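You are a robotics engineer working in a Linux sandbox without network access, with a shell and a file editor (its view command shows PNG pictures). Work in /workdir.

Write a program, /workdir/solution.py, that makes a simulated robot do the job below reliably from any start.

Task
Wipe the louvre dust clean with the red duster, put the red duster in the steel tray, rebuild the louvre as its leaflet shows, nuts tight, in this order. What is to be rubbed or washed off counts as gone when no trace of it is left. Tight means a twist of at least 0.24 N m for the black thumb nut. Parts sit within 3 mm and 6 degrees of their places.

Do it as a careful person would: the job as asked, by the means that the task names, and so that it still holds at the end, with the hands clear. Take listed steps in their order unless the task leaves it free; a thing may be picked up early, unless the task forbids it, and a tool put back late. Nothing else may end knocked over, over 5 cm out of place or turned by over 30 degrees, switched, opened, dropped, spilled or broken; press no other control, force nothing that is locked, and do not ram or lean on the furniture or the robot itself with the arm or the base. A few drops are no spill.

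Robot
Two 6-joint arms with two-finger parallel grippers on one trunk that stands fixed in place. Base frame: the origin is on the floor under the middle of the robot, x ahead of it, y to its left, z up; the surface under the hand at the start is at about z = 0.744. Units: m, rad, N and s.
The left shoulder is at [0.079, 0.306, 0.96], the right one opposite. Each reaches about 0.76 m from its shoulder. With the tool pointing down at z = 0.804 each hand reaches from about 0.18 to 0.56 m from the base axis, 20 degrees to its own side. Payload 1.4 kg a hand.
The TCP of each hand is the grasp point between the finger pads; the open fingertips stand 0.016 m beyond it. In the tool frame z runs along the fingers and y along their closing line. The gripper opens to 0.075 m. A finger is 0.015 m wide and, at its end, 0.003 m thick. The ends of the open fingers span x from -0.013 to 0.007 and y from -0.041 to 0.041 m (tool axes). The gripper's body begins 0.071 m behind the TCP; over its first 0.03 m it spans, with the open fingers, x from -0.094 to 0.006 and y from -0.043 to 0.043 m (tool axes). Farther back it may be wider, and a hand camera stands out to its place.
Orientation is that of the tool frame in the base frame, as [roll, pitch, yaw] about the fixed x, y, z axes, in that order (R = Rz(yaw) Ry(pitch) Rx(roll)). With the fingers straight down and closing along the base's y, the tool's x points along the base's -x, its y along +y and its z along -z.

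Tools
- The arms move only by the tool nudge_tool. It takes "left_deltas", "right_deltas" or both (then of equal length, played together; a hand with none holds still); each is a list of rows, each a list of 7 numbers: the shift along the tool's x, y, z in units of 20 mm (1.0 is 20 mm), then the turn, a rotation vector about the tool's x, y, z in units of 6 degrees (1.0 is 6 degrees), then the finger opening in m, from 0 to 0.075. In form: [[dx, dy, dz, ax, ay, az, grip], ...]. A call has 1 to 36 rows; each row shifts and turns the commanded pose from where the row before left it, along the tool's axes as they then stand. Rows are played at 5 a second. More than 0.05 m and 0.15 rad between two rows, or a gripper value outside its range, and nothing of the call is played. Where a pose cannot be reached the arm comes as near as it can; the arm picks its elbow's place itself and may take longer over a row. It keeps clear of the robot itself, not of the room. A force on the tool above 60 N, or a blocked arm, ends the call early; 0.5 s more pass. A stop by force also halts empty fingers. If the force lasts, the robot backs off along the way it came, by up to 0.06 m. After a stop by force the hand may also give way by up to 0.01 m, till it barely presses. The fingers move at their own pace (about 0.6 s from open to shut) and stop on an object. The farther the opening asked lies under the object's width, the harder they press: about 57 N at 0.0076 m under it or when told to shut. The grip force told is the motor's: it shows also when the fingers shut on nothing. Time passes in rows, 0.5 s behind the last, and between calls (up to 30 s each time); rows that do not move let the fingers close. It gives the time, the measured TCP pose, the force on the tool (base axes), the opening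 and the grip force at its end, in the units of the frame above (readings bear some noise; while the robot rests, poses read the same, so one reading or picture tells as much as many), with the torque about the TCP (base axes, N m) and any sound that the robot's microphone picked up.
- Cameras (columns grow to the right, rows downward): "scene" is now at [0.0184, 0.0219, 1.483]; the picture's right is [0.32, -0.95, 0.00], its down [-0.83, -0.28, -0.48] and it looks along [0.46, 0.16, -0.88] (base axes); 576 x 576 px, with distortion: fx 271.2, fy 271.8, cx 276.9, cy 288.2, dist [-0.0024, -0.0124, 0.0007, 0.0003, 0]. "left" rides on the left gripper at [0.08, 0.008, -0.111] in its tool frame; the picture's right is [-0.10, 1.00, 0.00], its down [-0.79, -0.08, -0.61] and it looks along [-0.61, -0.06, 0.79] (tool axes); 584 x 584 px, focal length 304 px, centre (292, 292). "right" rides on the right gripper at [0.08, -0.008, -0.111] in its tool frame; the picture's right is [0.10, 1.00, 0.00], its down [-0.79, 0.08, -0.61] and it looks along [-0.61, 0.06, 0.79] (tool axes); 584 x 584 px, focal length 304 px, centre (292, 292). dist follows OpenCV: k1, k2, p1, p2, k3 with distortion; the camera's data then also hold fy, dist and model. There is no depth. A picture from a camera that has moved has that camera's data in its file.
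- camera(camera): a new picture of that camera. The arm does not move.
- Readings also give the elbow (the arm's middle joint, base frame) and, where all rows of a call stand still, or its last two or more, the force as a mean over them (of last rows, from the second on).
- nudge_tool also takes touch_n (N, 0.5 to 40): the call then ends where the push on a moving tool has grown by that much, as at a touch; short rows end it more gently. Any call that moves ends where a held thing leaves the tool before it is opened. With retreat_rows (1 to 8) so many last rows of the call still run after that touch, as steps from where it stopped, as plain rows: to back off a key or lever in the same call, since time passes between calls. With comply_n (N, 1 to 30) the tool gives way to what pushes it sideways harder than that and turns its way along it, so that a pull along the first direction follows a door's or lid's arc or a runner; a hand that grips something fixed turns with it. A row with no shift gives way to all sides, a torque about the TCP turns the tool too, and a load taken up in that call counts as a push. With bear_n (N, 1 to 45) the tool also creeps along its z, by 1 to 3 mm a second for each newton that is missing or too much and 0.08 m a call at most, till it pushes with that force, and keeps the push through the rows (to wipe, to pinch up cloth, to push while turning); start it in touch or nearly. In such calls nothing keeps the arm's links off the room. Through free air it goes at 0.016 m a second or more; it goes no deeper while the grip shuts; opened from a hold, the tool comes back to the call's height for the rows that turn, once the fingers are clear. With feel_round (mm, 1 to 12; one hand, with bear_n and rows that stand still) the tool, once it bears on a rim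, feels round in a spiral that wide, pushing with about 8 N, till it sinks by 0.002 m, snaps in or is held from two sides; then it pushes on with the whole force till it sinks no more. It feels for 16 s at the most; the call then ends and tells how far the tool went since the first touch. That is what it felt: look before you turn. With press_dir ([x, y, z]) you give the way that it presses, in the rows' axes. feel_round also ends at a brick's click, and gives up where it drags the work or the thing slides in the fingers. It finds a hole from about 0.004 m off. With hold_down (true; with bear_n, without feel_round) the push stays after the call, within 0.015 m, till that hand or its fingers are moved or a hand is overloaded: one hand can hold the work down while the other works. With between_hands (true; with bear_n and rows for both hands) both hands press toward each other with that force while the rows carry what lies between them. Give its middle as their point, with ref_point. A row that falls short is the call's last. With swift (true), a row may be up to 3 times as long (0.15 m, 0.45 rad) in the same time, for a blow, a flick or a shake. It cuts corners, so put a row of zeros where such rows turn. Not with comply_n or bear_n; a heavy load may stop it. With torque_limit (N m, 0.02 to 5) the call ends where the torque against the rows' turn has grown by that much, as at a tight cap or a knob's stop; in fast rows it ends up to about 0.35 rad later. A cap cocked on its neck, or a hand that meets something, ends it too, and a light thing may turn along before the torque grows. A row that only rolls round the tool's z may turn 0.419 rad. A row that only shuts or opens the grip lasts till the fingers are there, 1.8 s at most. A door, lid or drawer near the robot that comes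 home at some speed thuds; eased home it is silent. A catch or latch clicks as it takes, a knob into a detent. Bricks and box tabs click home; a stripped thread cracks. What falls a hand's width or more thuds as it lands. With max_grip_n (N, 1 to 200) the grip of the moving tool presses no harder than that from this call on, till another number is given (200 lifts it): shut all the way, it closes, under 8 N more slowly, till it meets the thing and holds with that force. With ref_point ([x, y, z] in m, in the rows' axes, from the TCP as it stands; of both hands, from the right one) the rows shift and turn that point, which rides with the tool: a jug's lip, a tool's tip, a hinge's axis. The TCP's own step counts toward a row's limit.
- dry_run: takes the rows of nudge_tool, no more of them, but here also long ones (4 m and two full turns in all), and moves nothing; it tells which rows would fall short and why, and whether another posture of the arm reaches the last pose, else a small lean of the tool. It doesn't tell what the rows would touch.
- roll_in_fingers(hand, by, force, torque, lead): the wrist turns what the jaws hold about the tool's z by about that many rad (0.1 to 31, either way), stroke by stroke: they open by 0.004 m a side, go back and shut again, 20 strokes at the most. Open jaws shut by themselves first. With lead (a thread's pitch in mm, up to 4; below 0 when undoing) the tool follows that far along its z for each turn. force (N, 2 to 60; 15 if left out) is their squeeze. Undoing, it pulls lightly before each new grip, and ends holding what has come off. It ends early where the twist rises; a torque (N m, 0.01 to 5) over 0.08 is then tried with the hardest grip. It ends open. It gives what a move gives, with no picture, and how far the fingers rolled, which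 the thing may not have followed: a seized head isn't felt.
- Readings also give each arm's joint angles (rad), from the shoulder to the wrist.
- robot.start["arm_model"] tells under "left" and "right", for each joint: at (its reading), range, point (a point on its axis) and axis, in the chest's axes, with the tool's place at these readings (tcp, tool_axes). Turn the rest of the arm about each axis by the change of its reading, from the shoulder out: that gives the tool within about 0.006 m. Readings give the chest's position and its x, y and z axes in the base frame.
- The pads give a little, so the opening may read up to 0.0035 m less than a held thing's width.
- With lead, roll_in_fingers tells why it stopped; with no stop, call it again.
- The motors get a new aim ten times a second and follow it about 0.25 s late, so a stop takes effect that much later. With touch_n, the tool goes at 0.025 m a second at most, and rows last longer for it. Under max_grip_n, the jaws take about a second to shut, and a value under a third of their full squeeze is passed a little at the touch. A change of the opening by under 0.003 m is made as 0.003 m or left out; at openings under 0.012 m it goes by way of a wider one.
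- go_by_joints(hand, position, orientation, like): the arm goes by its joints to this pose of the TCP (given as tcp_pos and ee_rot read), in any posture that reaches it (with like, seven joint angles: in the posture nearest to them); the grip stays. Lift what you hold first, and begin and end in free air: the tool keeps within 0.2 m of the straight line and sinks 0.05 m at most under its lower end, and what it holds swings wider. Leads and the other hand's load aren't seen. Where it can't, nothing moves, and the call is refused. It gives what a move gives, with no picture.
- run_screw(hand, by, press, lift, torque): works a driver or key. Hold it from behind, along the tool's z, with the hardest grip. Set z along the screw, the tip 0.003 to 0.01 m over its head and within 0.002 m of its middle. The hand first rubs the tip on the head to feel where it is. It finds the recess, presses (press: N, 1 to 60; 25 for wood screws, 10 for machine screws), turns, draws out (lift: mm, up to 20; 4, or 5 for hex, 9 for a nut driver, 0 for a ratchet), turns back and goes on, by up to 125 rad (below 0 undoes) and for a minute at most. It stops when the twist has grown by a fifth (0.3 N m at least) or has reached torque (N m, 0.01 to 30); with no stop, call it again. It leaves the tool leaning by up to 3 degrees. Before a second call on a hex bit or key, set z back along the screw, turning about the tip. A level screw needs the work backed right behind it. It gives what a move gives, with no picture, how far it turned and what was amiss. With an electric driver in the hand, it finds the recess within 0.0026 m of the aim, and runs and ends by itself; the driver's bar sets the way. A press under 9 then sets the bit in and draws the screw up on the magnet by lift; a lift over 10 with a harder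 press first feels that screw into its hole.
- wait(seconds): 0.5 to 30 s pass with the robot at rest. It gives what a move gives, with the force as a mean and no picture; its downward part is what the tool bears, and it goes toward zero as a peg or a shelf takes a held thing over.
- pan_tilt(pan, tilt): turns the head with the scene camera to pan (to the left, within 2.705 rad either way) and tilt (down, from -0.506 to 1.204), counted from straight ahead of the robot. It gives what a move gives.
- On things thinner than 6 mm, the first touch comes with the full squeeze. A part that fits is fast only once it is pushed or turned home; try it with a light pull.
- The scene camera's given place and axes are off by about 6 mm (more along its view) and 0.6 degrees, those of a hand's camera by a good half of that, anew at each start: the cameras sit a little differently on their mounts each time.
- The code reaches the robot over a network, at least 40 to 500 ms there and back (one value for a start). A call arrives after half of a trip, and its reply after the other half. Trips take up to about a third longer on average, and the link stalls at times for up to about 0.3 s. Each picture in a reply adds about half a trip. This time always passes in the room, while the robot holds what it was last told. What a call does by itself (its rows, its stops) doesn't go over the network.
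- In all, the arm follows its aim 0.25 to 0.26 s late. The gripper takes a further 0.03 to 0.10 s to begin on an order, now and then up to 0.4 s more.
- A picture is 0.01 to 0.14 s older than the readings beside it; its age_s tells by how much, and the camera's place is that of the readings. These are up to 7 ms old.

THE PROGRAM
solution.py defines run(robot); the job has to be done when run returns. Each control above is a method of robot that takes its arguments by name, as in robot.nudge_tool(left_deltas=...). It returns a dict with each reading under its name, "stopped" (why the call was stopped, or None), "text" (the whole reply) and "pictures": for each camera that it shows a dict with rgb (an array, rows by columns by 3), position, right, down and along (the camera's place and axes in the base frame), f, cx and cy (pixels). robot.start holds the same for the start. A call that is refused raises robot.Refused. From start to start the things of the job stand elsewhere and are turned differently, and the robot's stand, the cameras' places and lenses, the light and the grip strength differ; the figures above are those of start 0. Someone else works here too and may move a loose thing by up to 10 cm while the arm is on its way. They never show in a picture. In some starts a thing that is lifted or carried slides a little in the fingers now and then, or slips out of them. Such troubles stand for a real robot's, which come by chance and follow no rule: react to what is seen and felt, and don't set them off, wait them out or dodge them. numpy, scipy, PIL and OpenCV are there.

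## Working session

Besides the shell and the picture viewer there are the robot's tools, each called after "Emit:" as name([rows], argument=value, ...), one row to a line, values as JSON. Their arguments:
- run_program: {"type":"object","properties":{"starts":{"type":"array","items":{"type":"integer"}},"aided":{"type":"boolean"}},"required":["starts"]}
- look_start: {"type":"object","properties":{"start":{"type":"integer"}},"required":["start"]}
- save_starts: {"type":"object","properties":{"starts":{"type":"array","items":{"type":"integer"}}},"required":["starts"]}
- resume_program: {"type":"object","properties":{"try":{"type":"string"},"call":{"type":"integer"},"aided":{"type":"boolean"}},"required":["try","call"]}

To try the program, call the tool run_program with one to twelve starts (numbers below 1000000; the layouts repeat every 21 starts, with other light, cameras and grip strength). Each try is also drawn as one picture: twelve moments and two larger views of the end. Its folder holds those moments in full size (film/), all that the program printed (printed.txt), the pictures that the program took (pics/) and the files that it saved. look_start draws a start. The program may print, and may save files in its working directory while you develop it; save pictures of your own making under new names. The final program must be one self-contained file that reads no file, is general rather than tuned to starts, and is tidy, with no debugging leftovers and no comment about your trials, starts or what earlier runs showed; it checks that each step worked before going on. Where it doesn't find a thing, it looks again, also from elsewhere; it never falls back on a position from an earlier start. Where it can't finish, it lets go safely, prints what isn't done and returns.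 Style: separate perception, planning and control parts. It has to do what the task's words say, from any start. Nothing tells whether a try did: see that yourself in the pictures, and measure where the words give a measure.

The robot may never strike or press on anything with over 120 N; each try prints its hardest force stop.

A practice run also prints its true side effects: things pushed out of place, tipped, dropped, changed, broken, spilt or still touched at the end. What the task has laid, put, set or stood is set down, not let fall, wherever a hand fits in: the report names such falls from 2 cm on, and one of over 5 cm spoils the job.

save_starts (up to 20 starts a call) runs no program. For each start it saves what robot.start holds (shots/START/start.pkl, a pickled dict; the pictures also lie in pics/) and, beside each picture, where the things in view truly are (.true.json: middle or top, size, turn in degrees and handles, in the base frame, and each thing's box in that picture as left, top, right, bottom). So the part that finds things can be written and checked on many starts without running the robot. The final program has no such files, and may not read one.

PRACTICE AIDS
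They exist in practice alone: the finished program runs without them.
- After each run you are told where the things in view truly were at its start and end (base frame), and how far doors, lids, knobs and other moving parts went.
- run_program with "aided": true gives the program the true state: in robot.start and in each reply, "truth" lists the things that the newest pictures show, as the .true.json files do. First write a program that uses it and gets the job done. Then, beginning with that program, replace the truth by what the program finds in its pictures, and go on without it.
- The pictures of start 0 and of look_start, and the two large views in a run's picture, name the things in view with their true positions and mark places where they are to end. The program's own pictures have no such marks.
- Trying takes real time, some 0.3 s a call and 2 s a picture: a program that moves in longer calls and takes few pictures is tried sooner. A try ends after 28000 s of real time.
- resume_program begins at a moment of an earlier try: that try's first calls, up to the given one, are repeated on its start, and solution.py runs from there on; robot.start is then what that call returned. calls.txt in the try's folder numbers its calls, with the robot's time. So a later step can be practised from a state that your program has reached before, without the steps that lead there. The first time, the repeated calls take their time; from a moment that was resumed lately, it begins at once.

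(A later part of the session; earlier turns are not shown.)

```bash
cd /workdir && cat src/85_handling.py
```

```text
# ======================================================================================================
# Control: taking parts up and fitting them
# ======================================================================================================


class Seat:
    """How a kind of part goes into its place. Lengths are in mm, and heights count from where the part ends."""

    def __init__(self, part, tones, clear, entry, sweep, rest=0, play=0.7, leads_with=0, pitch=0, shown_at=0):
        self.part, self.tones, self.pitch, self.sweep = part, tones, pitch * DEG, np.array(sweep) * MM
        self.clear, self.entry, self.rest, self.play, self.shown_at = np.array([clear, entry, rest, play, shown_at]) * MM
        self.key = pose([leads_with * MM, 0, -part.size[2]])


SEATS = {seat.part: seat for seat in (
    Seat(VANE, ["light", "yellow"], clear=26, entry=22, sweep=(7, 3.5), play=1.1, shown_at=15),
    Seat(BAR, ["dark", "blue"], clear=8, entry=8, sweep=(4.5, 3.5), shown_at=-14),
    Seat(STRIP, ["blue", "dark"], clear=20, entry=20, sweep=(3.5, 3.5), leads_with=-148.5, pitch=-1.5),
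    Seat(NUT, ["dark"], clear=14, entry=13.5, sweep=(3.5, 3.5), rest=5.5))}


class Fitter:
    """Takes rigid parts up, sets them down and works them into their seats."""

    SAG = 0.012
    BEFORE_GRASP = [(-25, 0, 60), (-25, 0, 80), (-10, 0, 60), (0, 0, 60), (0, 0, 80), (0, 0, 100)]
    AFTER_RELEASE = np.array([(ahead, aside, up) for aside in (100, 70, 40) for up in (60, 90) for ahead in (-15, 10, -45)])

    def __init__(self, workplace):
        self.workplace, self.room = workplace, workplace.room
        self.grasp = self.in_hand = None

    @property
    def holding(self):
        return self.grasp is not None and abs(self.grasp.arm.opening / self.grasp.thing.part.size[1] - 0.9) < 0.45

    def seen_again(self, thing, picture):
        """All things of this kind that a picture shows round the place of this one."""
        if not thing.on_frame:
            return self.workplace.take_stock(picture, [thing.part], self.room.area_round(place_of(thing.place), 0.13))
        fit = Fit(picture, thing.part, thing.place, spread((0.3, 0.5, 1), (3, 3, 1)), tones=SEATS[thing.part].tones)
        if fit.share < 0.45:
            return []
        thing.place = fit.place
        self.room.things.append(thing)
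        return [thing]

    def look_closely(self, plan):
        """The thing that a plan is for, as the hand's camera sees it from just above, or else from farther off."""
        arm, thing = plan.arm, plan.thing
        self.workplace.use(arm)
        self.workplace.travel(arm, lookout(self.room, arm.calibration, plan.tool, self.BEFORE_GRASP), grip=Hand.OPEN)
        self.room.things.remove(thing)
        found = self.seen_again(thing, self.workplace.picture(arm))
        found = found or self.seen_again(thing, self.workplace.look(arm, thing.box().corners(), nearest=0.2))
        if not found:
            self.workplace.refuted.append(place_of(thing.place))
            raise Trouble(f"the {thing.part.name} is not where it was seen")
        return min(found, key=lambda other: norm(place_of(inv(thing.place) @ other.place) / thing.part.size))

    def plan(self, things, goals):
        """A grasp for one of the goals; else one for a stopover; else a drag. Also tells whether it is the first."""
        part, arms = things[0].part, self.workplace.arms
        direct = plan = best_grasp(self.room, arms, things, goals)
        places = stopovers(self.room, arms, part, goals) if np.isinf(plan.cost) else []
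        if places:
            plan = best_grasp(self.room, arms, things, places)
        if np.isinf(plan.cost) and part is NUT:
            plan = min((Drag(self.room, arm, nut, goals + places) for arm in arms for nut in things), key=lambda drag: drag.cost)
        if np.isinf(plan.cost):
            self.room.things = [thing for thing in self.room.things if thing not in things]
            raise Trouble(f"no hand can get at the {part.name}")
        return plan, plan is direct

    def take(self, things, goals):
        """Picks up the handiest of these things in such a way that it can go to one of the goals."""
        last = None
        for _ in range(10):
            plan, direct = self.plan(things, goals)
            if not (last and last.arm is plan.arm and norm(untwist(inv(last.tool) @ plan.tool) * np.repeat([0.03, 1], 3)) < 0.03):
                things, last = [self.look_closely(plan)], plan
                continue
            if direct:
                return self.pick(plan)
            if isinstance(plan, Drag):
                self.drag(plan)
            else:
                self.pick(plan)
                self.set_down()
            last = None
        raise Trouble(f"the {things[0].part.name} does not come to hand")

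    def drag(self, plan):
        arm, tool = plan.arm, plan.tool
        arm.glide(raised(tool, 0.03), 0.0, step=0.008)
        arm.press(raised(tool, -0.005))
        arm.press(shifted(tool, plan.way - 0.005 * UP), step=0.008)
        arm.glide(shifted(tool, plan.way + HOVER * UP), step=0.008)
        plan.thing.place = shifted(plan.thing.place, plan.way)

    def pick(self, grasp):
        arm, thing, tool = grasp.arm, grasp.thing, grasp.tool
        above = raised(tool, grasp.grip.depth + 0.01)
        arm.glide(raised(tool, HOVER - 0.01), grasp.grip.opening, step=0.01)
        arm.glide(above, step=0.008)
        arm.settle(above, 0.0015)
        for _ in range(2):
            arm.press(tool)
            if abs(arm.miss(tool)[5]) < 0.002:
                break
        arm.set_fingers(0, grasp.grip.force)
        self.grasp, self.room.held = grasp, thing
        self.in_hand = grasp.grip.between_pads(inv(arm.tool) @ thing.place @ grasp.turn)
        if self.holding:
            arm.glide(raised(tool, HOVER), step=0.008)
        if not self.holding:
            raise Trouble(f"the fingers did not get the {thing.part.name}")

    def carry(self, height):
        """Brings the part over its goal and sees how it sits in the fingers."""
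        arm, part, tool = self.grasp.arm, self.grasp.thing.part, self.grasp.goal @ inv(self.in_hand)
        seat = SEATS[part]
        tool = shifted(tool, seat.shown_at * self.grasp.goal[:3, 0])
        self.workplace.travel(arm, raised(tool, max(height + 0.02, 0.055)), apply(self.in_hand, part.skin() - self.SAG * UP))
        arm.glide(raised(tool, height), step=0.008)
        picture = self.workplace.picture(arm)
        if not self.holding:
            raise Trouble(f"the {part.name} has slipped out of the fingers")
        place = arm.tool @ self.in_hand
        if part is not NUT:
            place, _ = by_ends(picture, part, place, seat.tones, 0.02)
        fit = Fit(picture, part, place, spread((0.3, 0.7, 0.1), (2.5 if part is NUT else 1, 0.4, 0.7)), tones=seat.tones)
        if fit.share > 0.5:
            self.in_hand = inv(arm.tool) @ fit.place

    def set_down(self):
        """Lowers the part onto a flat place."""
        self.carry(0.025)
        self.grasp.arm.glide(raised(self.grasp.goal @ inv(self.in_hand), 0.025))
        self.grasp.arm.press(raised(self.grasp.goal @ inv(self.in_hand), -0.002))
        self.release()

    def put_back(self):
        self.grasp.goal = self.grasp.thing.place @ self.grasp.turn
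        self.set_down()

    def insert(self):
        """Works the part into its seat. Tells whether it has gone in far enough to be let go."""
        arm, seat = self.grasp.arm, SEATS[self.grasp.thing.part]
        self.carry(seat.clear + 0.012)
        key, hold = self.grasp.goal @ seat.key, inv(self.in_hand @ seat.key)
        entering = key @ pose(rotation=rot_about(1, seat.pitch)) @ hold
        arm.poise(raised(entering, seat.clear + 0.004), place_of(inv(hold)), seat.play)
        if not (self.work_down(entering, seat.entry - 0.009, 0.0035) or seat.part is BAR or self.is_caught(entering, place_of(inv(hold)))):
            return False
        if seat.part is STRIP:
            return self.swing_onto_far_stud(key, hold)
        if seat.part is not BAR:
            self.work_down(key @ hold, seat.rest - 0.003, 0.0075, (1,))
        return self.holding

    def work_down(self, tool, height, allowance, widths=(1, 1.4, 1.8)):
        """Presses down to a height above a pose; where the part stays higher, it feels round in ever wider spirals."""
        arm, sweep = self.grasp.arm, SEATS[self.grasp.thing.part].sweep
        angles, shares = np.arange(20) * np.pi / 4, np.r_[np.linspace(0.5, 1, 16), 0.8, 0.6, 0.3, 0]
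        spiral = (shares[:, None] * np.c_[np.cos(angles), np.sin(angles)] * sweep) @ self.grasp.goal[:3, :2].T
        for width in (0, *widths):
            if width:
                arm.play(arm.led(shifted(tool, width * spiral + max(height, arm.miss(tool)[5] - 0.005) * UP)))
            arm.press(raised(tool, height))
            if arm.miss(tool)[5] < height + allowance:
                return True
        return False

    def is_caught(self, tool, point):
        """Whether the seat keeps a point of the part from moving sideways. A part that has slid in the fingers is in sooner."""
        arm, places = self.grasp.arm, []
        tool, aside = raised(tool, arm.miss(tool)[5] + 0.001), 0.008 * self.grasp.goal[:3, 1]
        for side in (1, -1, 0):
            arm.press(shifted(tool, side * aside), step=0.004)
            places.append(apply(arm.tool, [point])[0])
        return norm(places[0] - places[1]) < 0.007

    def swing_onto_far_stud(self, key, hold):
        """With the strip on its near stud, swings it about that stud until it is seen to lie flat."""
        arm = self.grasp.arm
        arm.press(raised(key @ hold, -0.002))
        for swing in (1.0, 1.7, 2.5, 3.2):
            yaws = swing * DEG * np.sin(np.arange(1, 17) * np.pi / 8)
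            arm.play(arm.led(key @ flat_pose(0, 0, -0.001, yaws) @ hold))
            fit = Fit(self.workplace.picture(arm), STRIP, self.grasp.goal, spread((0.5, 2.5, 1), 0.7), key, tones=SEATS[STRIP].tones)
            if fit.share > 0.45 and fit.place[2, 3] - self.grasp.goal[2, 3] < 0.0065:
                return True
        return False

    def release(self):
        arm, thing = self.grasp.arm, self.grasp.thing
        arm.play([arm.q, arm.q], [arm.grip, thing.part.size[1] + 0.009])
        thing.place, self.grasp, self.room.held = self.grasp.goal, None, None
        arm.glide(raised(arm.tool, 0.04), step=0.008)

    def sits_right(self, arm, thing, rest=0.0):
        """Looks at a part from both sides, and takes it for fitted if it is down in its seat."""
        seat, tool, sights = SEATS[thing.part], raised(arm.tool, -0.04), []
        screens = [other.box() for other in self.room.things if other.fitted and other is not thing]
        for side in (1, -1):
            self.workplace.travel(arm, lookout(self.room, arm.calibration, tool, self.AFTER_RELEASE * [1, side, 1]), grip=Hand.OPEN)
            seen = seated_place(self.workplace.picture(arm), thing.part, raised(thing.place, rest),
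                                0 if thing.part is NUT else seat.clear, seat.tones, screens)
            sights += [] if seen is None else [seen]
        if not sights:
            self.room.things.remove(thing)
            return False
        seen, ends = blend(sights[0], sights[-1], np.array([0.5]))[0], np.outer([-0.5, 0.5], [thing.part.size[0], 0, 0])
        thing.fitted = bool((apply(seen, ends)[:, 2] - thing.place[2, 3]).max() < rest + max(0.004, seat.clear / 4))
        if not thing.fitted:
            thing.place = seen
        return thing.fitted


class NutDriver:
    """Turns a nut down its stud stroke by stroke. The light grip slips before it could harm the thread."""

    RUNNING_GRIP, TIGHTENING_GRIP = 20, 50
    SEATED, TIGHT = 0.14, 0.45
    ROW_TURN = 0.25

    def __init__(self, workplace, nut):
        self.turning = min((Turning(workplace.room, arm, nut) for arm in workplace.arms),
                           key=lambda turning: turning.cost + 0.4 * turning.arm.parked)
        if np.isinf(self.turning.cost):
            raise Trouble("no hand can turn the nut")
        self.arm, self.yaw = self.turning.arm, (self.turning.first + self.turning.last) / 2
        workplace.use(self.arm)
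        workplace.travel(self.arm, raised(self.turning.tools(self.yaw), HOVER), grip=Hand.OPEN)
        workplace.picture(self.arm)
        self.arm.glide(raised(self.turning.tools(self.yaw), 0.025), Turning.OPENING, step=0.008)
        self.arm.settle(raised(self.turning.tools(self.yaw), 0.025), 0.002)
        self.arm.press(self.turning.tools(self.yaw))

    def sweep(self, start, end):
        return np.linspace(start, end, int(abs(end - start) / self.ROW_TURN) + 2)[1:]

    def stroke(self, start, end, force):
        """Opens, goes round to the start, shuts and turns to the end. Tells whether the nut held back."""
        back, forth = np.r_[self.yaw, self.sweep(self.yaw, start)], np.r_[start, self.sweep(start, end)]
        joints = self.arm.led(self.turning.tools(np.r_[back, forth]))
        joints[0] = self.arm.aimed_joints
        grips = np.r_[np.full(len(back), Turning.OPENING), np.zeros(len(forth))]
        slipped = not self.arm.play(joints, grips, may_stop=True, swift=True, max_grip_n=force)
        self.yaw = min(forth, key=lambda yaw: norm(self.arm.miss(self.turning.tools(yaw))[:3]))
        return slipped or self.arm.moment[2] > self.SEATED

    def tighten(self):
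        """Turns on in small steps with a firm grip. Tells whether the nut stood the twist that makes it tight."""
        start = min(self.turning.first, (self.turning.first + self.turning.last) / 2 + 0.35)
        self.stroke(start, start, self.TIGHTENING_GRIP)
        for _ in range(7):
            yaws = np.linspace(self.yaw, self.yaw - 0.11, 4)[1:]
            self.arm.play(self.arm.led(self.turning.tools(yaws)), may_stop=True)
            self.yaw = yaws[-1]
            if self.arm.moment[2] > self.TIGHT:
                return True
        return False

    def run_down(self):
        first, last = self.turning.first, self.turning.last
        strokes = range(int(9 * 2 * np.pi / (first - last)))
        tight = any(self.stroke(first, last, self.RUNNING_GRIP) and self.tighten() for _ in strokes) or self.tighten()
        self.arm.play([self.arm.q, self.arm.q], [self.arm.grip, Turning.OPENING], may_stop=True)
        self.arm.glide(raised(self.arm.tool, 0.04), Turning.OPENING, step=0.008)
        return tight


# ======================================================================================================
# Control: working with the duster
# ======================================================================================================


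class Wiper:
    """Pinches the duster up, wipes with it and lays it down."""

    ALOFT = 0.14
    LANES = np.array([(128, -132), (128, 132), (138, 132), (138, -132), (146, -132), (146, 132), (133, 132), (133, -132)]) * MM

    def __init__(self, workplace):
        self.workplace, self.room, self.arm = workplace, workplace.room, None

    def aloft(self, tool):
        return within_reach(self.arm.calibration, raised(tool, self.ALOFT - tool[2, 3]))

    def load(self):
        hanging = place_of(self.arm.tool) + np.array([(0.04, 0, -0.1), (-0.04, 0, -0.1), (0, 0.04, -0.1), (0, -0.04, -0.1)])
        return apply(inv(self.arm.tool), hanging)

    def has_duster(self):
        """Whether the duster hangs from the fingers; if not, where it lies is no longer known."""
        if self.arm is not None and self.arm.opening < 0.002:
            picture = self.workplace.picture(self.arm)
            red = picture.share_of("red", apply(self.arm.tool, np.stack(grid((0.012, 0.018), span(0.006, 0.003), [0.016]), -1)))
            if not red or red < 0.3:
                self.room.things.remove(self.room.held)
                self.arm = self.room.held = None
        return self.arm is not None

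    def pinches(self):
        self.workplace.find({DUSTER: 1})
        if not self.room.all_of(DUSTER):
            raise Trouble("the duster is not to be found")
        return {arm: Pinch(self.room, arm, self.room.all_of(DUSTER)[0]) for arm in self.workplace.arms}

    def take(self, pinch):
        arm, cloth = pinch.arm, pinch.cloth
        if np.isinf(pinch.cost):
            self.room.things.remove(cloth)
            raise Trouble("no hand can get at the duster")
        self.workplace.use(arm)
        self.workplace.travel(arm, within_reach(arm.calibration, raised(pinch.tool, 0.09)), grip=Hand.OPEN)
        red = self.workplace.picture(arm).share_of("red", cloth.points[norm(cloth.points - place_of(pinch.tool)) < 0.06])
        if red is not None and red < 0.65:
            self.room.things.remove(cloth)
            raise Trouble("the duster is not where it was seen")
        arm.glide(raised(pinch.tool, 0.05), Pinch.OPENING, step=0.01)
        arm.press(pinch.tool)
        arm.set_fingers(0)
        self.arm, self.room.held = arm, cloth
        arm.glide(raised(pinch.tool, HOVER), step=0.012)
        arm.glide(self.aloft(pinch.tool), step=0.02)
        if not self.has_duster():
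            raise Trouble("the fingers did not get the duster")

    def fetch_for(self, points):
        """Gets the duster into a hand that reaches these points, by way of the other hand if need be."""
        costs = {arm: leaning(self.room, arm, points)[1] for arm in self.workplace.arms}
        if np.isinf(min(costs.values())):
            raise Trouble("no hand reaches there with the duster")
        for _ in range(3):
            if not self.has_duster():
                pinches = self.pinches()
                self.take(pinches[min(pinches, key=lambda arm: pinches[arm].cost + min(costs[arm], 12))])
            if np.isfinite(costs[self.arm]):
                return
            self.lay(self.meeting_place())
        raise Trouble("the duster cannot be handed over")

    def meeting_place(self):
        """Where this hand can lay the duster down and the other can pinch it up."""
        other = self.workplace.other(self.arm)
        spots = free_spots(self.room, [arm.calibration for arm in self.workplace.arms], 0.05, most=8)
        loose = [thing.box() for thing in self.room.things if thing.part is not DUSTER]
        spots += [spot for spot in np.array([(0, v, TABLE) for v in (-0.06, -0.03, 0, 0.03)]) if self.room.distance(spot[None, None], loose)[0] > 0.045]
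        costs = [leaning(self.room, self.arm, [spot + 0.02 * UP])[1] + Pinch(self.room, other, Cloth(spot[None], np.ones(1))).cost for spot in spots]
        if not np.isfinite(costs).any():
            raise Trouble("there is no place to hand the duster over")
        return spots[np.argmin(costs)]

    def lay(self, spot):
        """Lowers the duster onto a spot, lets go and looks where it lies."""
        arm, tips = self.arm, spot + 0.02 * UP
        tool = on_fingertips(tips, leaning(self.room, arm, [tips])[0])
        self.workplace.travel(arm, self.aloft(tool), self.load())
        arm.glide(raised(tool, HOVER), step=0.015)
        arm.press(tool, step=0.01)
        arm.set_fingers(0.035)
        self.room.things.remove(self.room.held)
        arm.glide(raised(tool, HOVER), Hand.OPEN, step=0.01)
        arm.glide(self.aloft(tool), step=0.02)
        self.arm = self.room.held = None
        self.workplace.overview([DUSTER, TRAY])

    def stroke_ends(self):
        return np.c_[self.LANES, np.full(len(self.LANES), 0.008)]

    def wipe(self, depth):
        """Lands the duster on the far rail so that it trails inward, and strokes to and fro along the band."""
        arm = self.arm
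        axes = leaning(self.room, arm, self.stroke_ends())[0]
        self.workplace.travel(arm, self.aloft(on_fingertips(np.array([0.06, -0.06, 0]), axes)), self.load())
        arm.press(on_fingertips(np.r_[self.LANES[0], 0.012], axes), step=0.015)
        path = np.vstack([np.linspace(a, b, int(norm(b - a) / 0.02) + 2)[1:] for a, b in zip(self.LANES, self.LANES[1:])])
        arm.play(arm.led(on_fingertips(np.c_[path, np.full(len(path), -depth)], axes)))
        arm.glide(self.aloft(arm.tool), step=0.02)

    def dust_left(self):
        """Looks at the band from several places, past the duster. Tells whether any dust shows."""
        clean, dusty = np.zeros(len(BAND)), np.zeros(len(BAND))
        for v in (-0.07, 0.07, -0.13, 0.13, 0.0):
            if ((clean > 0) & (clean >= dusty)).mean() > 0.997:
                break
            joints, _ = viewpoint(self.room, self.arm.calibration, self.arm.q, [(0.15, v, 0)], nearest=0.2, gap=0.01, load=self.load())
            if joints is not None:
                self.arm.play(self.workplace.way_to(self.arm, joints, self.load()))
                seen, dust = dust_in(self.workplace.picture(self.arm))
                clean, dusty = clean + (seen & ~dust), dusty + dust
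        return (dusty > clean).sum() > 5
```

```bash
cd /workdir && cat src/80_cell.py src/90_job.py src/60_room.py
```

```text
# ======================================================================================================
# Control: looking, and moving through the room
# ======================================================================================================


SURVEY = [np.stack(grid(u + span(0.1, 0.025), v + span(0.125, 0.025), [TABLE]), -1)
          for u, v in ((0, 0.47), (0, 0.3), (0.24, 0.47), (0.26, 0.22), (0.26, 0), (0.26, -0.25), (0, -0.3), (0.03, -0.47))]


class Workplace:
    """The two arms, the cameras and what is known of the room. One arm works while the other is parked."""

    def __init__(self, robot):
        self.robot = robot
        self.arms = [Arm(robot, "left", 1), Arm(robot, "right", -1)]
        self.scene_whites, self.refuted = [], []
        self.base = inv(self.frame_in_base())
        self.room = Room(self.base)
        for arm in self.arms:
            mount = camera_mount(Picture(robot.start["pictures"][arm.name]), arm.reading, arm.opening)
            arm.calibration = Calibration(arm.kinematics, self.base, mount)
        self.room.table, self.room.leaflet = find_furniture(self.scene_picture(robot.start))

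    def clear_view(self):
        """Parks both arms, turns the head to the frame and takes stock of the furniture."""
        frame = place_of(inv(self.base))
        self.robot.pan_tilt(pan=float(np.arctan2(frame[1], frame[0] + 0.05) / 2), tilt=1.0)
        for arm in self.arms[::-1]:
            self.park(arm)
        table, self.room.leaflet = find_furniture(self.scene_picture())
        if table[3] > self.room.table[3] + 0.05:
            self.arms[0].parked = False
        self.room.table = np.r_[table[0], max(table[1], self.room.table[1]), table[2], max(table[3], self.room.table[3])]
        if not self.arms[0].parked:
            self.clear_view()

    def frame_in_base(self):
        place = find_frame(Picture(self.robot.start["pictures"]["scene"]))
        for pan in (0.0, 0.6, -0.6):
            if place is None:
                self.robot.pan_tilt(pan=pan, tilt=1.0)
                place = find_frame(Picture(self.robot.camera(camera="scene")["pictures"]["scene"]))
        if place is None:
            raise Trouble("the louvre's frame is not to be seen")
        return place

    def screens(self):
        """Blocks that may hide the frame's edges."""
        blocks = [thing.box(0.001) for thing in self.room.things if thing.fitted]
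        return blocks + [Box(raised(block.middle, 0.011), (0.009, 0.009, 0.022)) for block in STUD_BLOCKS]

    def register(self, picture, doubt, whites):
        """Sets a picture's camera pose by the frame's edges and its colours by the frame's white."""
        fit = Fit(picture, FRAME, pose(), doubt, picture.camera, self.screens())
        found = fit.matched > 40 and fit.share > 0.55
        if found:
            picture.camera = inv(fit.place) @ picture.camera
            white = white_in(picture, self.screens())
            whites += [] if white is None else [white]
        picture.balance(np.median(whites, 0) if whites else np.ones(3))
        return fit if found else None

    def scene_picture(self, reply=None):
        picture = Picture((reply or self.robot.camera(camera="scene"))["pictures"]["scene"])
        picture.camera = self.base @ picture.told
        picture.cover(self.arms[0].silhouette() + self.arms[1].silhouette() + [self.room.platform.corners()], 6)
        self.register(picture, spread(0.5, 5), self.scene_whites)
        return picture

    def picture(self, arm):
        """A picture from a hand's camera. Each one that shows the frame also improves the arm's calibration."""
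        picture = Picture(self.robot.camera(camera=arm.name)["pictures"][arm.name])
        arm.q = arm.kinematics.inverse(picture.told @ inv(arm.told_mount))
        picture.camera = arm.calibration.camera(arm.q)
        blocks = [apply(arm.tool, corners) for corners in Hand.blocks_in_view(arm.opening)]
        picture.cover(blocks, 3)
        picture.cover(self.other(arm).silhouette() + [self.room.platform.corners()], 10)
        fit = self.register(picture, 2.25 * arm.calibration.doubt(arm.q), arm.whites)
        if fit:
            arm.calibration.learn(arm.q, picture.camera, fit.information)
        return picture

    def way_to(self, arm, joints, load=None, grip=None):
        """Rows that take an arm to these joint angles round all that stands in the room."""
        opening = max(arm.opening, grip or 0)
        path, gap = route(self.room, arm.calibration, arm.aimed_joints, joints, opening, load)
        return arm.paced(path, 1.0 if load is None else 0.7)

    def travel(self, arm, tool, load=None, grip=None):
        arm.play(self.way_to(arm, arm.calibration.joints(tool), load, grip), grip)
        arm.anchor()

    def park(self, arm):
        if not arm.parked:
            self.room.idle_arm = self.other(arm).blocks()
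            arm.play(self.way_to(arm, parking_place(self.room, arm.calibration)))
            arm.parked = True
        self.room.idle_arm = arm.blocks()

    def other(self, arm):
        return self.arms[arm is self.arms[0]]

    def use(self, arm):
        """Clears the way for an arm, and calibrates it before its first work."""
        self.park(self.other(arm))
        if not arm.calibration.views:
            self.calibrate(arm)

    def look(self, arm, points, **wishes):
        joints, _ = viewpoint(self.room, arm.calibration, arm.q, points, **wishes)
        if joints is None:
            raise Trouble(f"the {arm.name} hand finds no place to look from")
        arm.play(self.way_to(arm, joints, grip=Hand.OPEN), Hand.OPEN)
        return self.picture(arm)

    def calibrate(self, arm):
        outward = -place_of(arm.calibration.root)
        heading, side = np.arctan2(outward[1], outward[0]), arm.kinematics.side
        whole = [(-0.1, -0.13, 0), (-0.1, 0.13, 0), (0.15, 0.13, 0), (0.15, -0.13, 0)]
        self.look(arm, whole, nearest=0.3, gap=0.06)
        for u, v, turn, nearest in ((0.06, 0.1, 55, 0.2), (-0.04, 0.1, -15, 0.17), (0.05, -0.06, -55, 0.2), (0.1, 0, 10, 0.24)):
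            self.look(arm, (u, side * v, 0), yaw=heading + side * turn * DEG, nearest=nearest, gap=0.04)
        if len(arm.calibration.views) < 3:
            raise Trouble(f"the {arm.name} camera does not find the frame")

    def take_stock(self, picture, parts, area=None):
        """Puts what a picture shows of these kinds of things in place of what was known of them there."""
        room, fresh = self.room, []
        area = room.table if area is None else area
        for part in parts:
            view = picture if part is DUSTER else picture.without(room.all_but(part))
            known = [thing for thing in room.all_of(part) if not thing.on_frame]
            found = things_in(view, part, area)
            for old in known:
                points = apply(old.place, part.skin())
                in_sight = view.shows(points) & (points[:, :2] > area[::2]).all(1) & (points[:, :2] < area[1::2]).all(1)
                if in_sight.mean() > 0.85 or any(new.is_same_as(old) for new in found):
                    room.things.remove(old)
            room.things += found
            fresh += found
        return fresh

    def overview(self, parts):
        for arm in self.arms:
            self.park(arm)
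        picture = self.scene_picture()
        for thing in self.take_stock(picture, parts):
            if any(norm(place_of(thing.place) - place) < 0.015 for place in self.refuted):
                self.room.things.remove(thing)
        return picture

    def nearest_arm(self, point):
        return min(self.arms, key=lambda arm: norm(place_of(arm.calibration.root) - point))

    def find(self, wanted):
        """Looks until as many loose things of each kind are known as wanted: from above, then with the hands."""
        def lacking():
            return [part for part, count in wanted.items() if len(self.room.all_of(part)) < count]

        if lacking():
            picture = self.overview(lacking())
            for points in sorted(SURVEY, key=lambda points: picture.shows(points, FRAME_BLOCKS).mean()):
                if lacking():
                    arm = self.nearest_arm(points.mean(0))
                    self.use(arm)
                    self.take_stock(self.look(arm, points, nearest=0.22, gap=0.05), lacking())


# ======================================================================================================
# The job
# ======================================================================================================


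class Job:
    """The task's steps in their order. Each one checks its result, and raises Trouble to be tried again."""

    TRIES = 4
    STOCK = {DUSTER: 1, TRAY: 1, STRIP: 2, VANE: 9, BAR: 1, NUT: 4}

    def __init__(self, robot):
        self.robot, self.workplace = robot, None
        self.steps = [("finding the louvre and its parts", "look_round"), ("wiping the dust off", "wipe"),
                      ("putting the duster in the tray", "stow_duster"), ("clearing the frame's opening", "clear_opening")]
        self.steps += [(f"fitting vane {i + 1}", "fit", VANE, pose([0, v, 0])) for i, v in enumerate(SLOTS)]
        self.steps += [("fitting the tie bar", "fit", BAR, flat_pose(0, 0, 0.008, np.pi / 2))]
        self.steps += [(f"fitting the {name} trim strip", "fit", STRIP, flat_pose(u, 0, 0.006, np.pi / 2))
                       for name, u in (("far", STUDS[0, 0]), ("near", STUDS[2, 0]))]
        self.steps += [(f"fitting and tightening nut {i + 1}", "screw_on", pose([*stud, 0.019])) for i, stud in enumerate(STUDS)]

    def look_round(self):
        if self.workplace is None:
            self.workplace = Workplace(self.robot)
            self.room, self.fitter, self.wiper = self.workplace.room, Fitter(self.workplace), Wiper(self.workplace)
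        self.workplace.clear_view()
        self.workplace.find(self.STOCK)

    def wipe(self):
        for depth in (0.003, 0.006, 0.009):
            self.wiper.fetch_for(self.wiper.stroke_ends())
            self.wiper.wipe(depth)
            if not self.wiper.dust_left():
                return
        raise Trouble("some dust is still to be seen")

    def stow_duster(self):
        self.workplace.find({TRAY: 1})
        if not self.room.all_of(TRAY):
            raise Trouble("the tray is not to be found")
        tray = self.room.all_of(TRAY)[0]
        floor = place_of(tray.place) - (TRAY.size[2] - 0.004) * UP
        self.wiper.fetch_for([floor + 0.02 * UP])
        self.wiper.lay(floor)
        if not self.room.all_of(TRAY):
            self.room.things.append(tray)
        if not any(cloth.lies_in(self.room.all_of(TRAY)[0]) for cloth in self.room.all_of(DUSTER)):
            raise Trouble("the duster does not lie inside the tray")

    def clear_opening(self):
        """Nuts that lie inside the frame would be shut in by the vanes, so they are set aside first."""
        opening = np.stack(grid((-0.07, 0.07), (-0.13, 0.13), [TABLE]), -1)
        arm = self.workplace.nearest_arm(np.zeros(3))
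        for _ in range(5):
            self.workplace.use(arm)
            self.workplace.take_stock(self.workplace.look(arm, opening, nearest=0.18), [NUT], np.array([-0.1, 0.1, -0.16, 0.16]))
            inside = [nut for nut in self.room.all_of(NUT) if (np.abs(place_of(nut.place)[:2]) < (0.085, 0.135)).all()]
            if not inside:
                return
            spots = free_spots(self.room, [arm.calibration], 0.05) or free_spots(self.room, [arm.calibration], 0.03)
            self.fitter.take(inside, [pose(spot + NUT.size[2] * UP) for spot in spots])
            self.fitter.set_down()
        raise Trouble("a nut still lies inside the frame")

    def fetch(self, part, goal):
        self.workplace.find({part: 1})
        things = self.room.all_of(part)
        if not things:
            raise Trouble(f"no {part.name} is to be found")
        things = [thing for thing in things if thing.on_frame] or things
        if part is VANE:
            things = sorted(things, key=lambda thing: -thing.place[1, 3])[:1]
        self.fitter.take(things, [goal])

    def fit(self, part, goal):
        if not self.fitter.holding:
            self.fetch(part, goal)
        arm, thing = self.fitter.grasp.arm, self.fitter.grasp.thing
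        if not self.fitter.insert():
            raise Trouble(f"the {part.name} does not go into its seat")
        self.fitter.release()
        if not self.fitter.sits_right(arm, thing, SEATS[part].rest):
            raise Trouble(f"the {part.name} is not seen down in its seat")

    def screw_on(self, goal):
        def on_stud():
            return [nut for nut in self.room.all_of(NUT, fitted=True) if norm(place_of(nut.place) - place_of(goal)) < 0.01]

        if not on_stud():
            self.fit(NUT, goal)
        nut = on_stud()[0]
        driver = NutDriver(self.workplace, nut)
        tight = driver.run_down()
        if not (self.fitter.sits_right(driver.arm, nut) and tight):
            raise Trouble("the nut has not come down tight")

    def recover(self):
        """Backs the hands off the work, and forgets a part that a hand has lost."""
        if self.fitter.grasp and not self.fitter.holding:
            self.fitter.grasp.arm.set_fingers(self.fitter.grasp.arm.opening + 0.012)
            self.room.things.remove(self.room.held)
            self.fitter.grasp = self.room.held = None
        for arm in self.workplace.arms:
            if arm.tool[2, 3] < 0.06:
                arm.press(within_reach(arm.calibration, raised(arm.tool, 0.07 - arm.tool[2, 3])), step=0.008)

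    def do(self, action, *arguments):
        """Tries a step a few times. Gives what was wrong in the end, or None."""
        problem = None
        for attempt in range(self.TRIES):
            try:
                if attempt and self.workplace:
                    self.recover()
                return getattr(self, action)(*arguments)
            except Trouble as trouble:
                problem = str(trouble)
        return problem

    def finish(self):
        """Puts down what a hand may still hold, and takes the hands clear."""
        self.recover()
        if self.fitter.holding:
            self.fitter.put_back()
        if self.wiper.has_duster():
            self.wiper.lay(place_of(self.room.held.place) - DUSTER.size[2] * UP)
        for arm in self.workplace.arms:
            self.workplace.park(arm)

    def run(self):
        problem = None
        while self.steps and not problem:
            problem = self.do(*self.steps[0][1:])
            if not problem:
                self.steps.pop(0)
        if self.workplace:
            self.do("finish")
        if problem:
            print(f"Not done, as {problem}: " + ", ".join(step[0] for step in self.steps) + ".")


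def run(robot):
    Job(robot).run()


# ======================================================================================================
# Planning: what stands in the room, and how to keep clear of it
# ======================================================================================================


class Room:
    """All that a hand must not run into, as blocks."""

    BODY_MARGIN = 0.006
    WRIST_RADIUS = 0.045

    def __init__(self, base):
        self.platform = Box(base @ pose([0.03, 0, 0.895]), (0.23, 0.83, 0.04))
        self.table = np.array([-0.15, 0.3, -0.4, 0.4])
        self.leaflet, self.idle_arm, self.things, self.held = [], [], [], None

    def all_of(self, part, fitted=False):
        return [thing for thing in self.things if thing.part is part and thing.fitted == fitted]

    def tall_blocks(self, without=()):
        """The leaflet, the robot itself, and the walls, which may begin right behind the table and to its left."""
        walls = [Box.between(-2, 2, self.table[3] + 0.01, 2, -1, 2), Box.between(self.table[1] + 0.01, 2, -2, 2, -1, 2)]
        return walls + self.leaflet + [self.platform] + [block for block in self.idle_arm if block not in without]

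    def blocks(self, without=()):
        return self.tall_blocks(without) + self.low_blocks(without)

    def low_blocks(self, without=()):
        loose = [thing.box() for thing in self.things if thing not in without and thing is not self.held]
        return FRAME_BLOCKS + STUD_BLOCKS + FRAME_FEET + loose + [box for thing in self.things for box in thing.stand]

    def all_but(self, part):
        """Blocks for all on the table that is known not to be a loose part of this kind."""
        others = [thing for thing in self.things if (thing.part is not part or thing.fitted) and thing.part is not DUSTER]
        stands = [box for thing in others if thing.part is not part for box in thing.stand]
        return FRAME_BLOCKS + STUD_BLOCKS + FRAME_FEET + self.leaflet + stands + [thing.box(0.002) for thing in others]

    def area_round(self, point, reach):
        return np.clip(np.repeat(point[:2], 2) + reach * np.array([-1, 1, -1, 1]), np.repeat(self.table[::2], 2), np.repeat(self.table[1::2], 2))

    @staticmethod
    def distance(points, blocks, limit=0.07):
        """For each row of points, how near it comes to a block; nothing counts beyond the limit."""
        nearest = np.full(len(points), limit)
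        middles = points.mean(1)
        sizes = norm(points - middles[:, None]).max(1)
        for block in blocks:
            near = block.distance(middles) < sizes + nearest
            if near.any():
                nearest[near] = np.minimum(nearest[near], block.distance(points[near]).min(1))
        return nearest

    def clearance(self, tools, opening, without=(), load=None, table=True):
        """How far the hand, and the points of a load in tool axes, stay from everything at each pose."""
        fingers, body = Hand.skin(opening)
        fingers, body = apply(tools, fingers if load is None else np.vstack([fingers, load])), apply(tools, body)
        blocks = self.blocks(without)
        wrist = apply(tools, [Kinematics.TOOL_TO_WRIST, (-0.044, 0, -0.24)])
        gaps = [self.distance(fingers, blocks), self.distance(body, blocks) - self.BODY_MARGIN,
                self.distance(wrist, self.tall_blocks(without), 0.12) - self.WRIST_RADIUS, body[..., 2].min(1) - TABLE - self.BODY_MARGIN]
        return np.min(gaps + [fingers[..., 2].min(1) - TABLE] * table, 0)


def eased(count):
    return (1 - np.cos(np.pi * np.arange(1, count + 1) / count)) / 2


def route(room, calibration, start, goal, opening, load=None):
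    """Joint angles from start to goal, arched as little as keeps the hand clear; and how clear it stays."""
    shares = np.linspace(0, 1, 41)
    straight = start + np.outer(shares, goal - start)
    arch = np.sin(np.pi * shares)[:, None] ** 0.8
    best = None
    for lift, draw in ((0, 0), (0.08, 0), (0.16, 0), (0.16, 0.12), (0.3, 0.1), (0.3, 0.3), (0.45, 0.15), (0.5, 0.45), (0.7, 0.5)):
        path = straight + arch * [0, -lift, draw, lift - draw, 0, 0]
        path = np.clip(path, Kinematics.LOW + 0.02, Kinematics.HIGH - 0.02)
        tools = calibration.tool(path)
        gaps = room.clearance(tools, opening, load=load)
        travel = np.r_[0, np.cumsum(norm(np.diff(place_of(tools), axis=0)))]
        wanted = np.minimum(0.025, np.minimum(gaps[0] + 0.15 * travel, gaps[-1] + 0.15 * (travel[-1] - travel)))
        lack = (wanted - gaps).max()
        if best is None or lack < best[0] - 0.001:
            best = lack, path, gaps.min()
        if lack < 0.002:
            break
    return best[1:]


def parking_place(room, calibration):
    """The hand drawn in beside its shoulder, swung as far outward as the room allows."""
    kinematics = calibration.kinematics
    swings = kinematics.side * np.arange(90, -21, -10) * DEG
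    tools = pose(kinematics.root + np.c_[0.24 * np.cos(swings), 0.24 * np.sin(swings), np.full(len(swings), 0.03)],
                 tool_axes(swings, 5 * DEG))
    joints = kinematics.inverse(tools)
    gaps = np.minimum.accumulate(room.clearance(calibration.tool(joints), Hand.OPEN)[::-1])[::-1]
    return joints[np.argmax(gaps >= min(0.04, gaps.max()))]


def viewpoint(room, calibration, now, points, yaw=None, nearest=0.13, gap=0.03, load=None):
    """Joint angles from which the camera sees the points steeply and large; and a cost, infinite if there are none."""
    points = np.atleast_2d(points)
    middle = points.mean(0)
    outward = middle - place_of(calibration.root)
    heading = np.arctan2(outward[1], outward[0])
    yaws, tilts, distances, leads = grid(heading + span(105, 15) * DEG, np.arange(0, 46, 9) * DEG,
                                         nearest * 1.2 ** np.arange(7), np.array([8, 16, 24]) * DEG)
    axes = tool_axes(yaws, tilts)
    rays = (axes @ np.c_[-np.sin(leads), 0 * leads, np.cos(leads)][..., None])[..., 0]
    tools = pose(middle - rays * distances[:, None] - axes @ place_of(calibration.mount), axes)
    joints = calibration.rough_joints(tools)
    seen = apply(inv(tools @ calibration.mount), points)
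    seen = seen[..., :2] / np.maximum(seen[..., 2:], 1e-3)
    missed = ((np.abs(seen[..., 0]) > 0.88) | (seen[..., 1] < -0.88) | (seen[..., 1] > -0.17)).mean(1)
    costs = 1.5 * (tilts + leads) ** 2 + 1.5 * np.log(distances / nearest) + 8 * missed + 0.15 * norm(joints - now)
    costs += 0.2 * np.abs(yaws - heading) if yaw is None else np.abs(wrap(yaws - yaw))
    costs[(calibration.kinematics.slack(joints) < 0.08) | (norm(place_of(tools)[:, :2] - place_of(calibration.root)[:2]) < 0.17)] = np.inf
    for batch in np.array_split(np.argsort(costs)[:np.isfinite(costs).sum()], 12):
        clear = batch[room.clearance(tools[batch], Hand.OPEN, load=load) > gap] if len(batch) else batch
        if len(clear):
            return joints[clear[0]], costs[clear[0]]
    return None, np.inf
```

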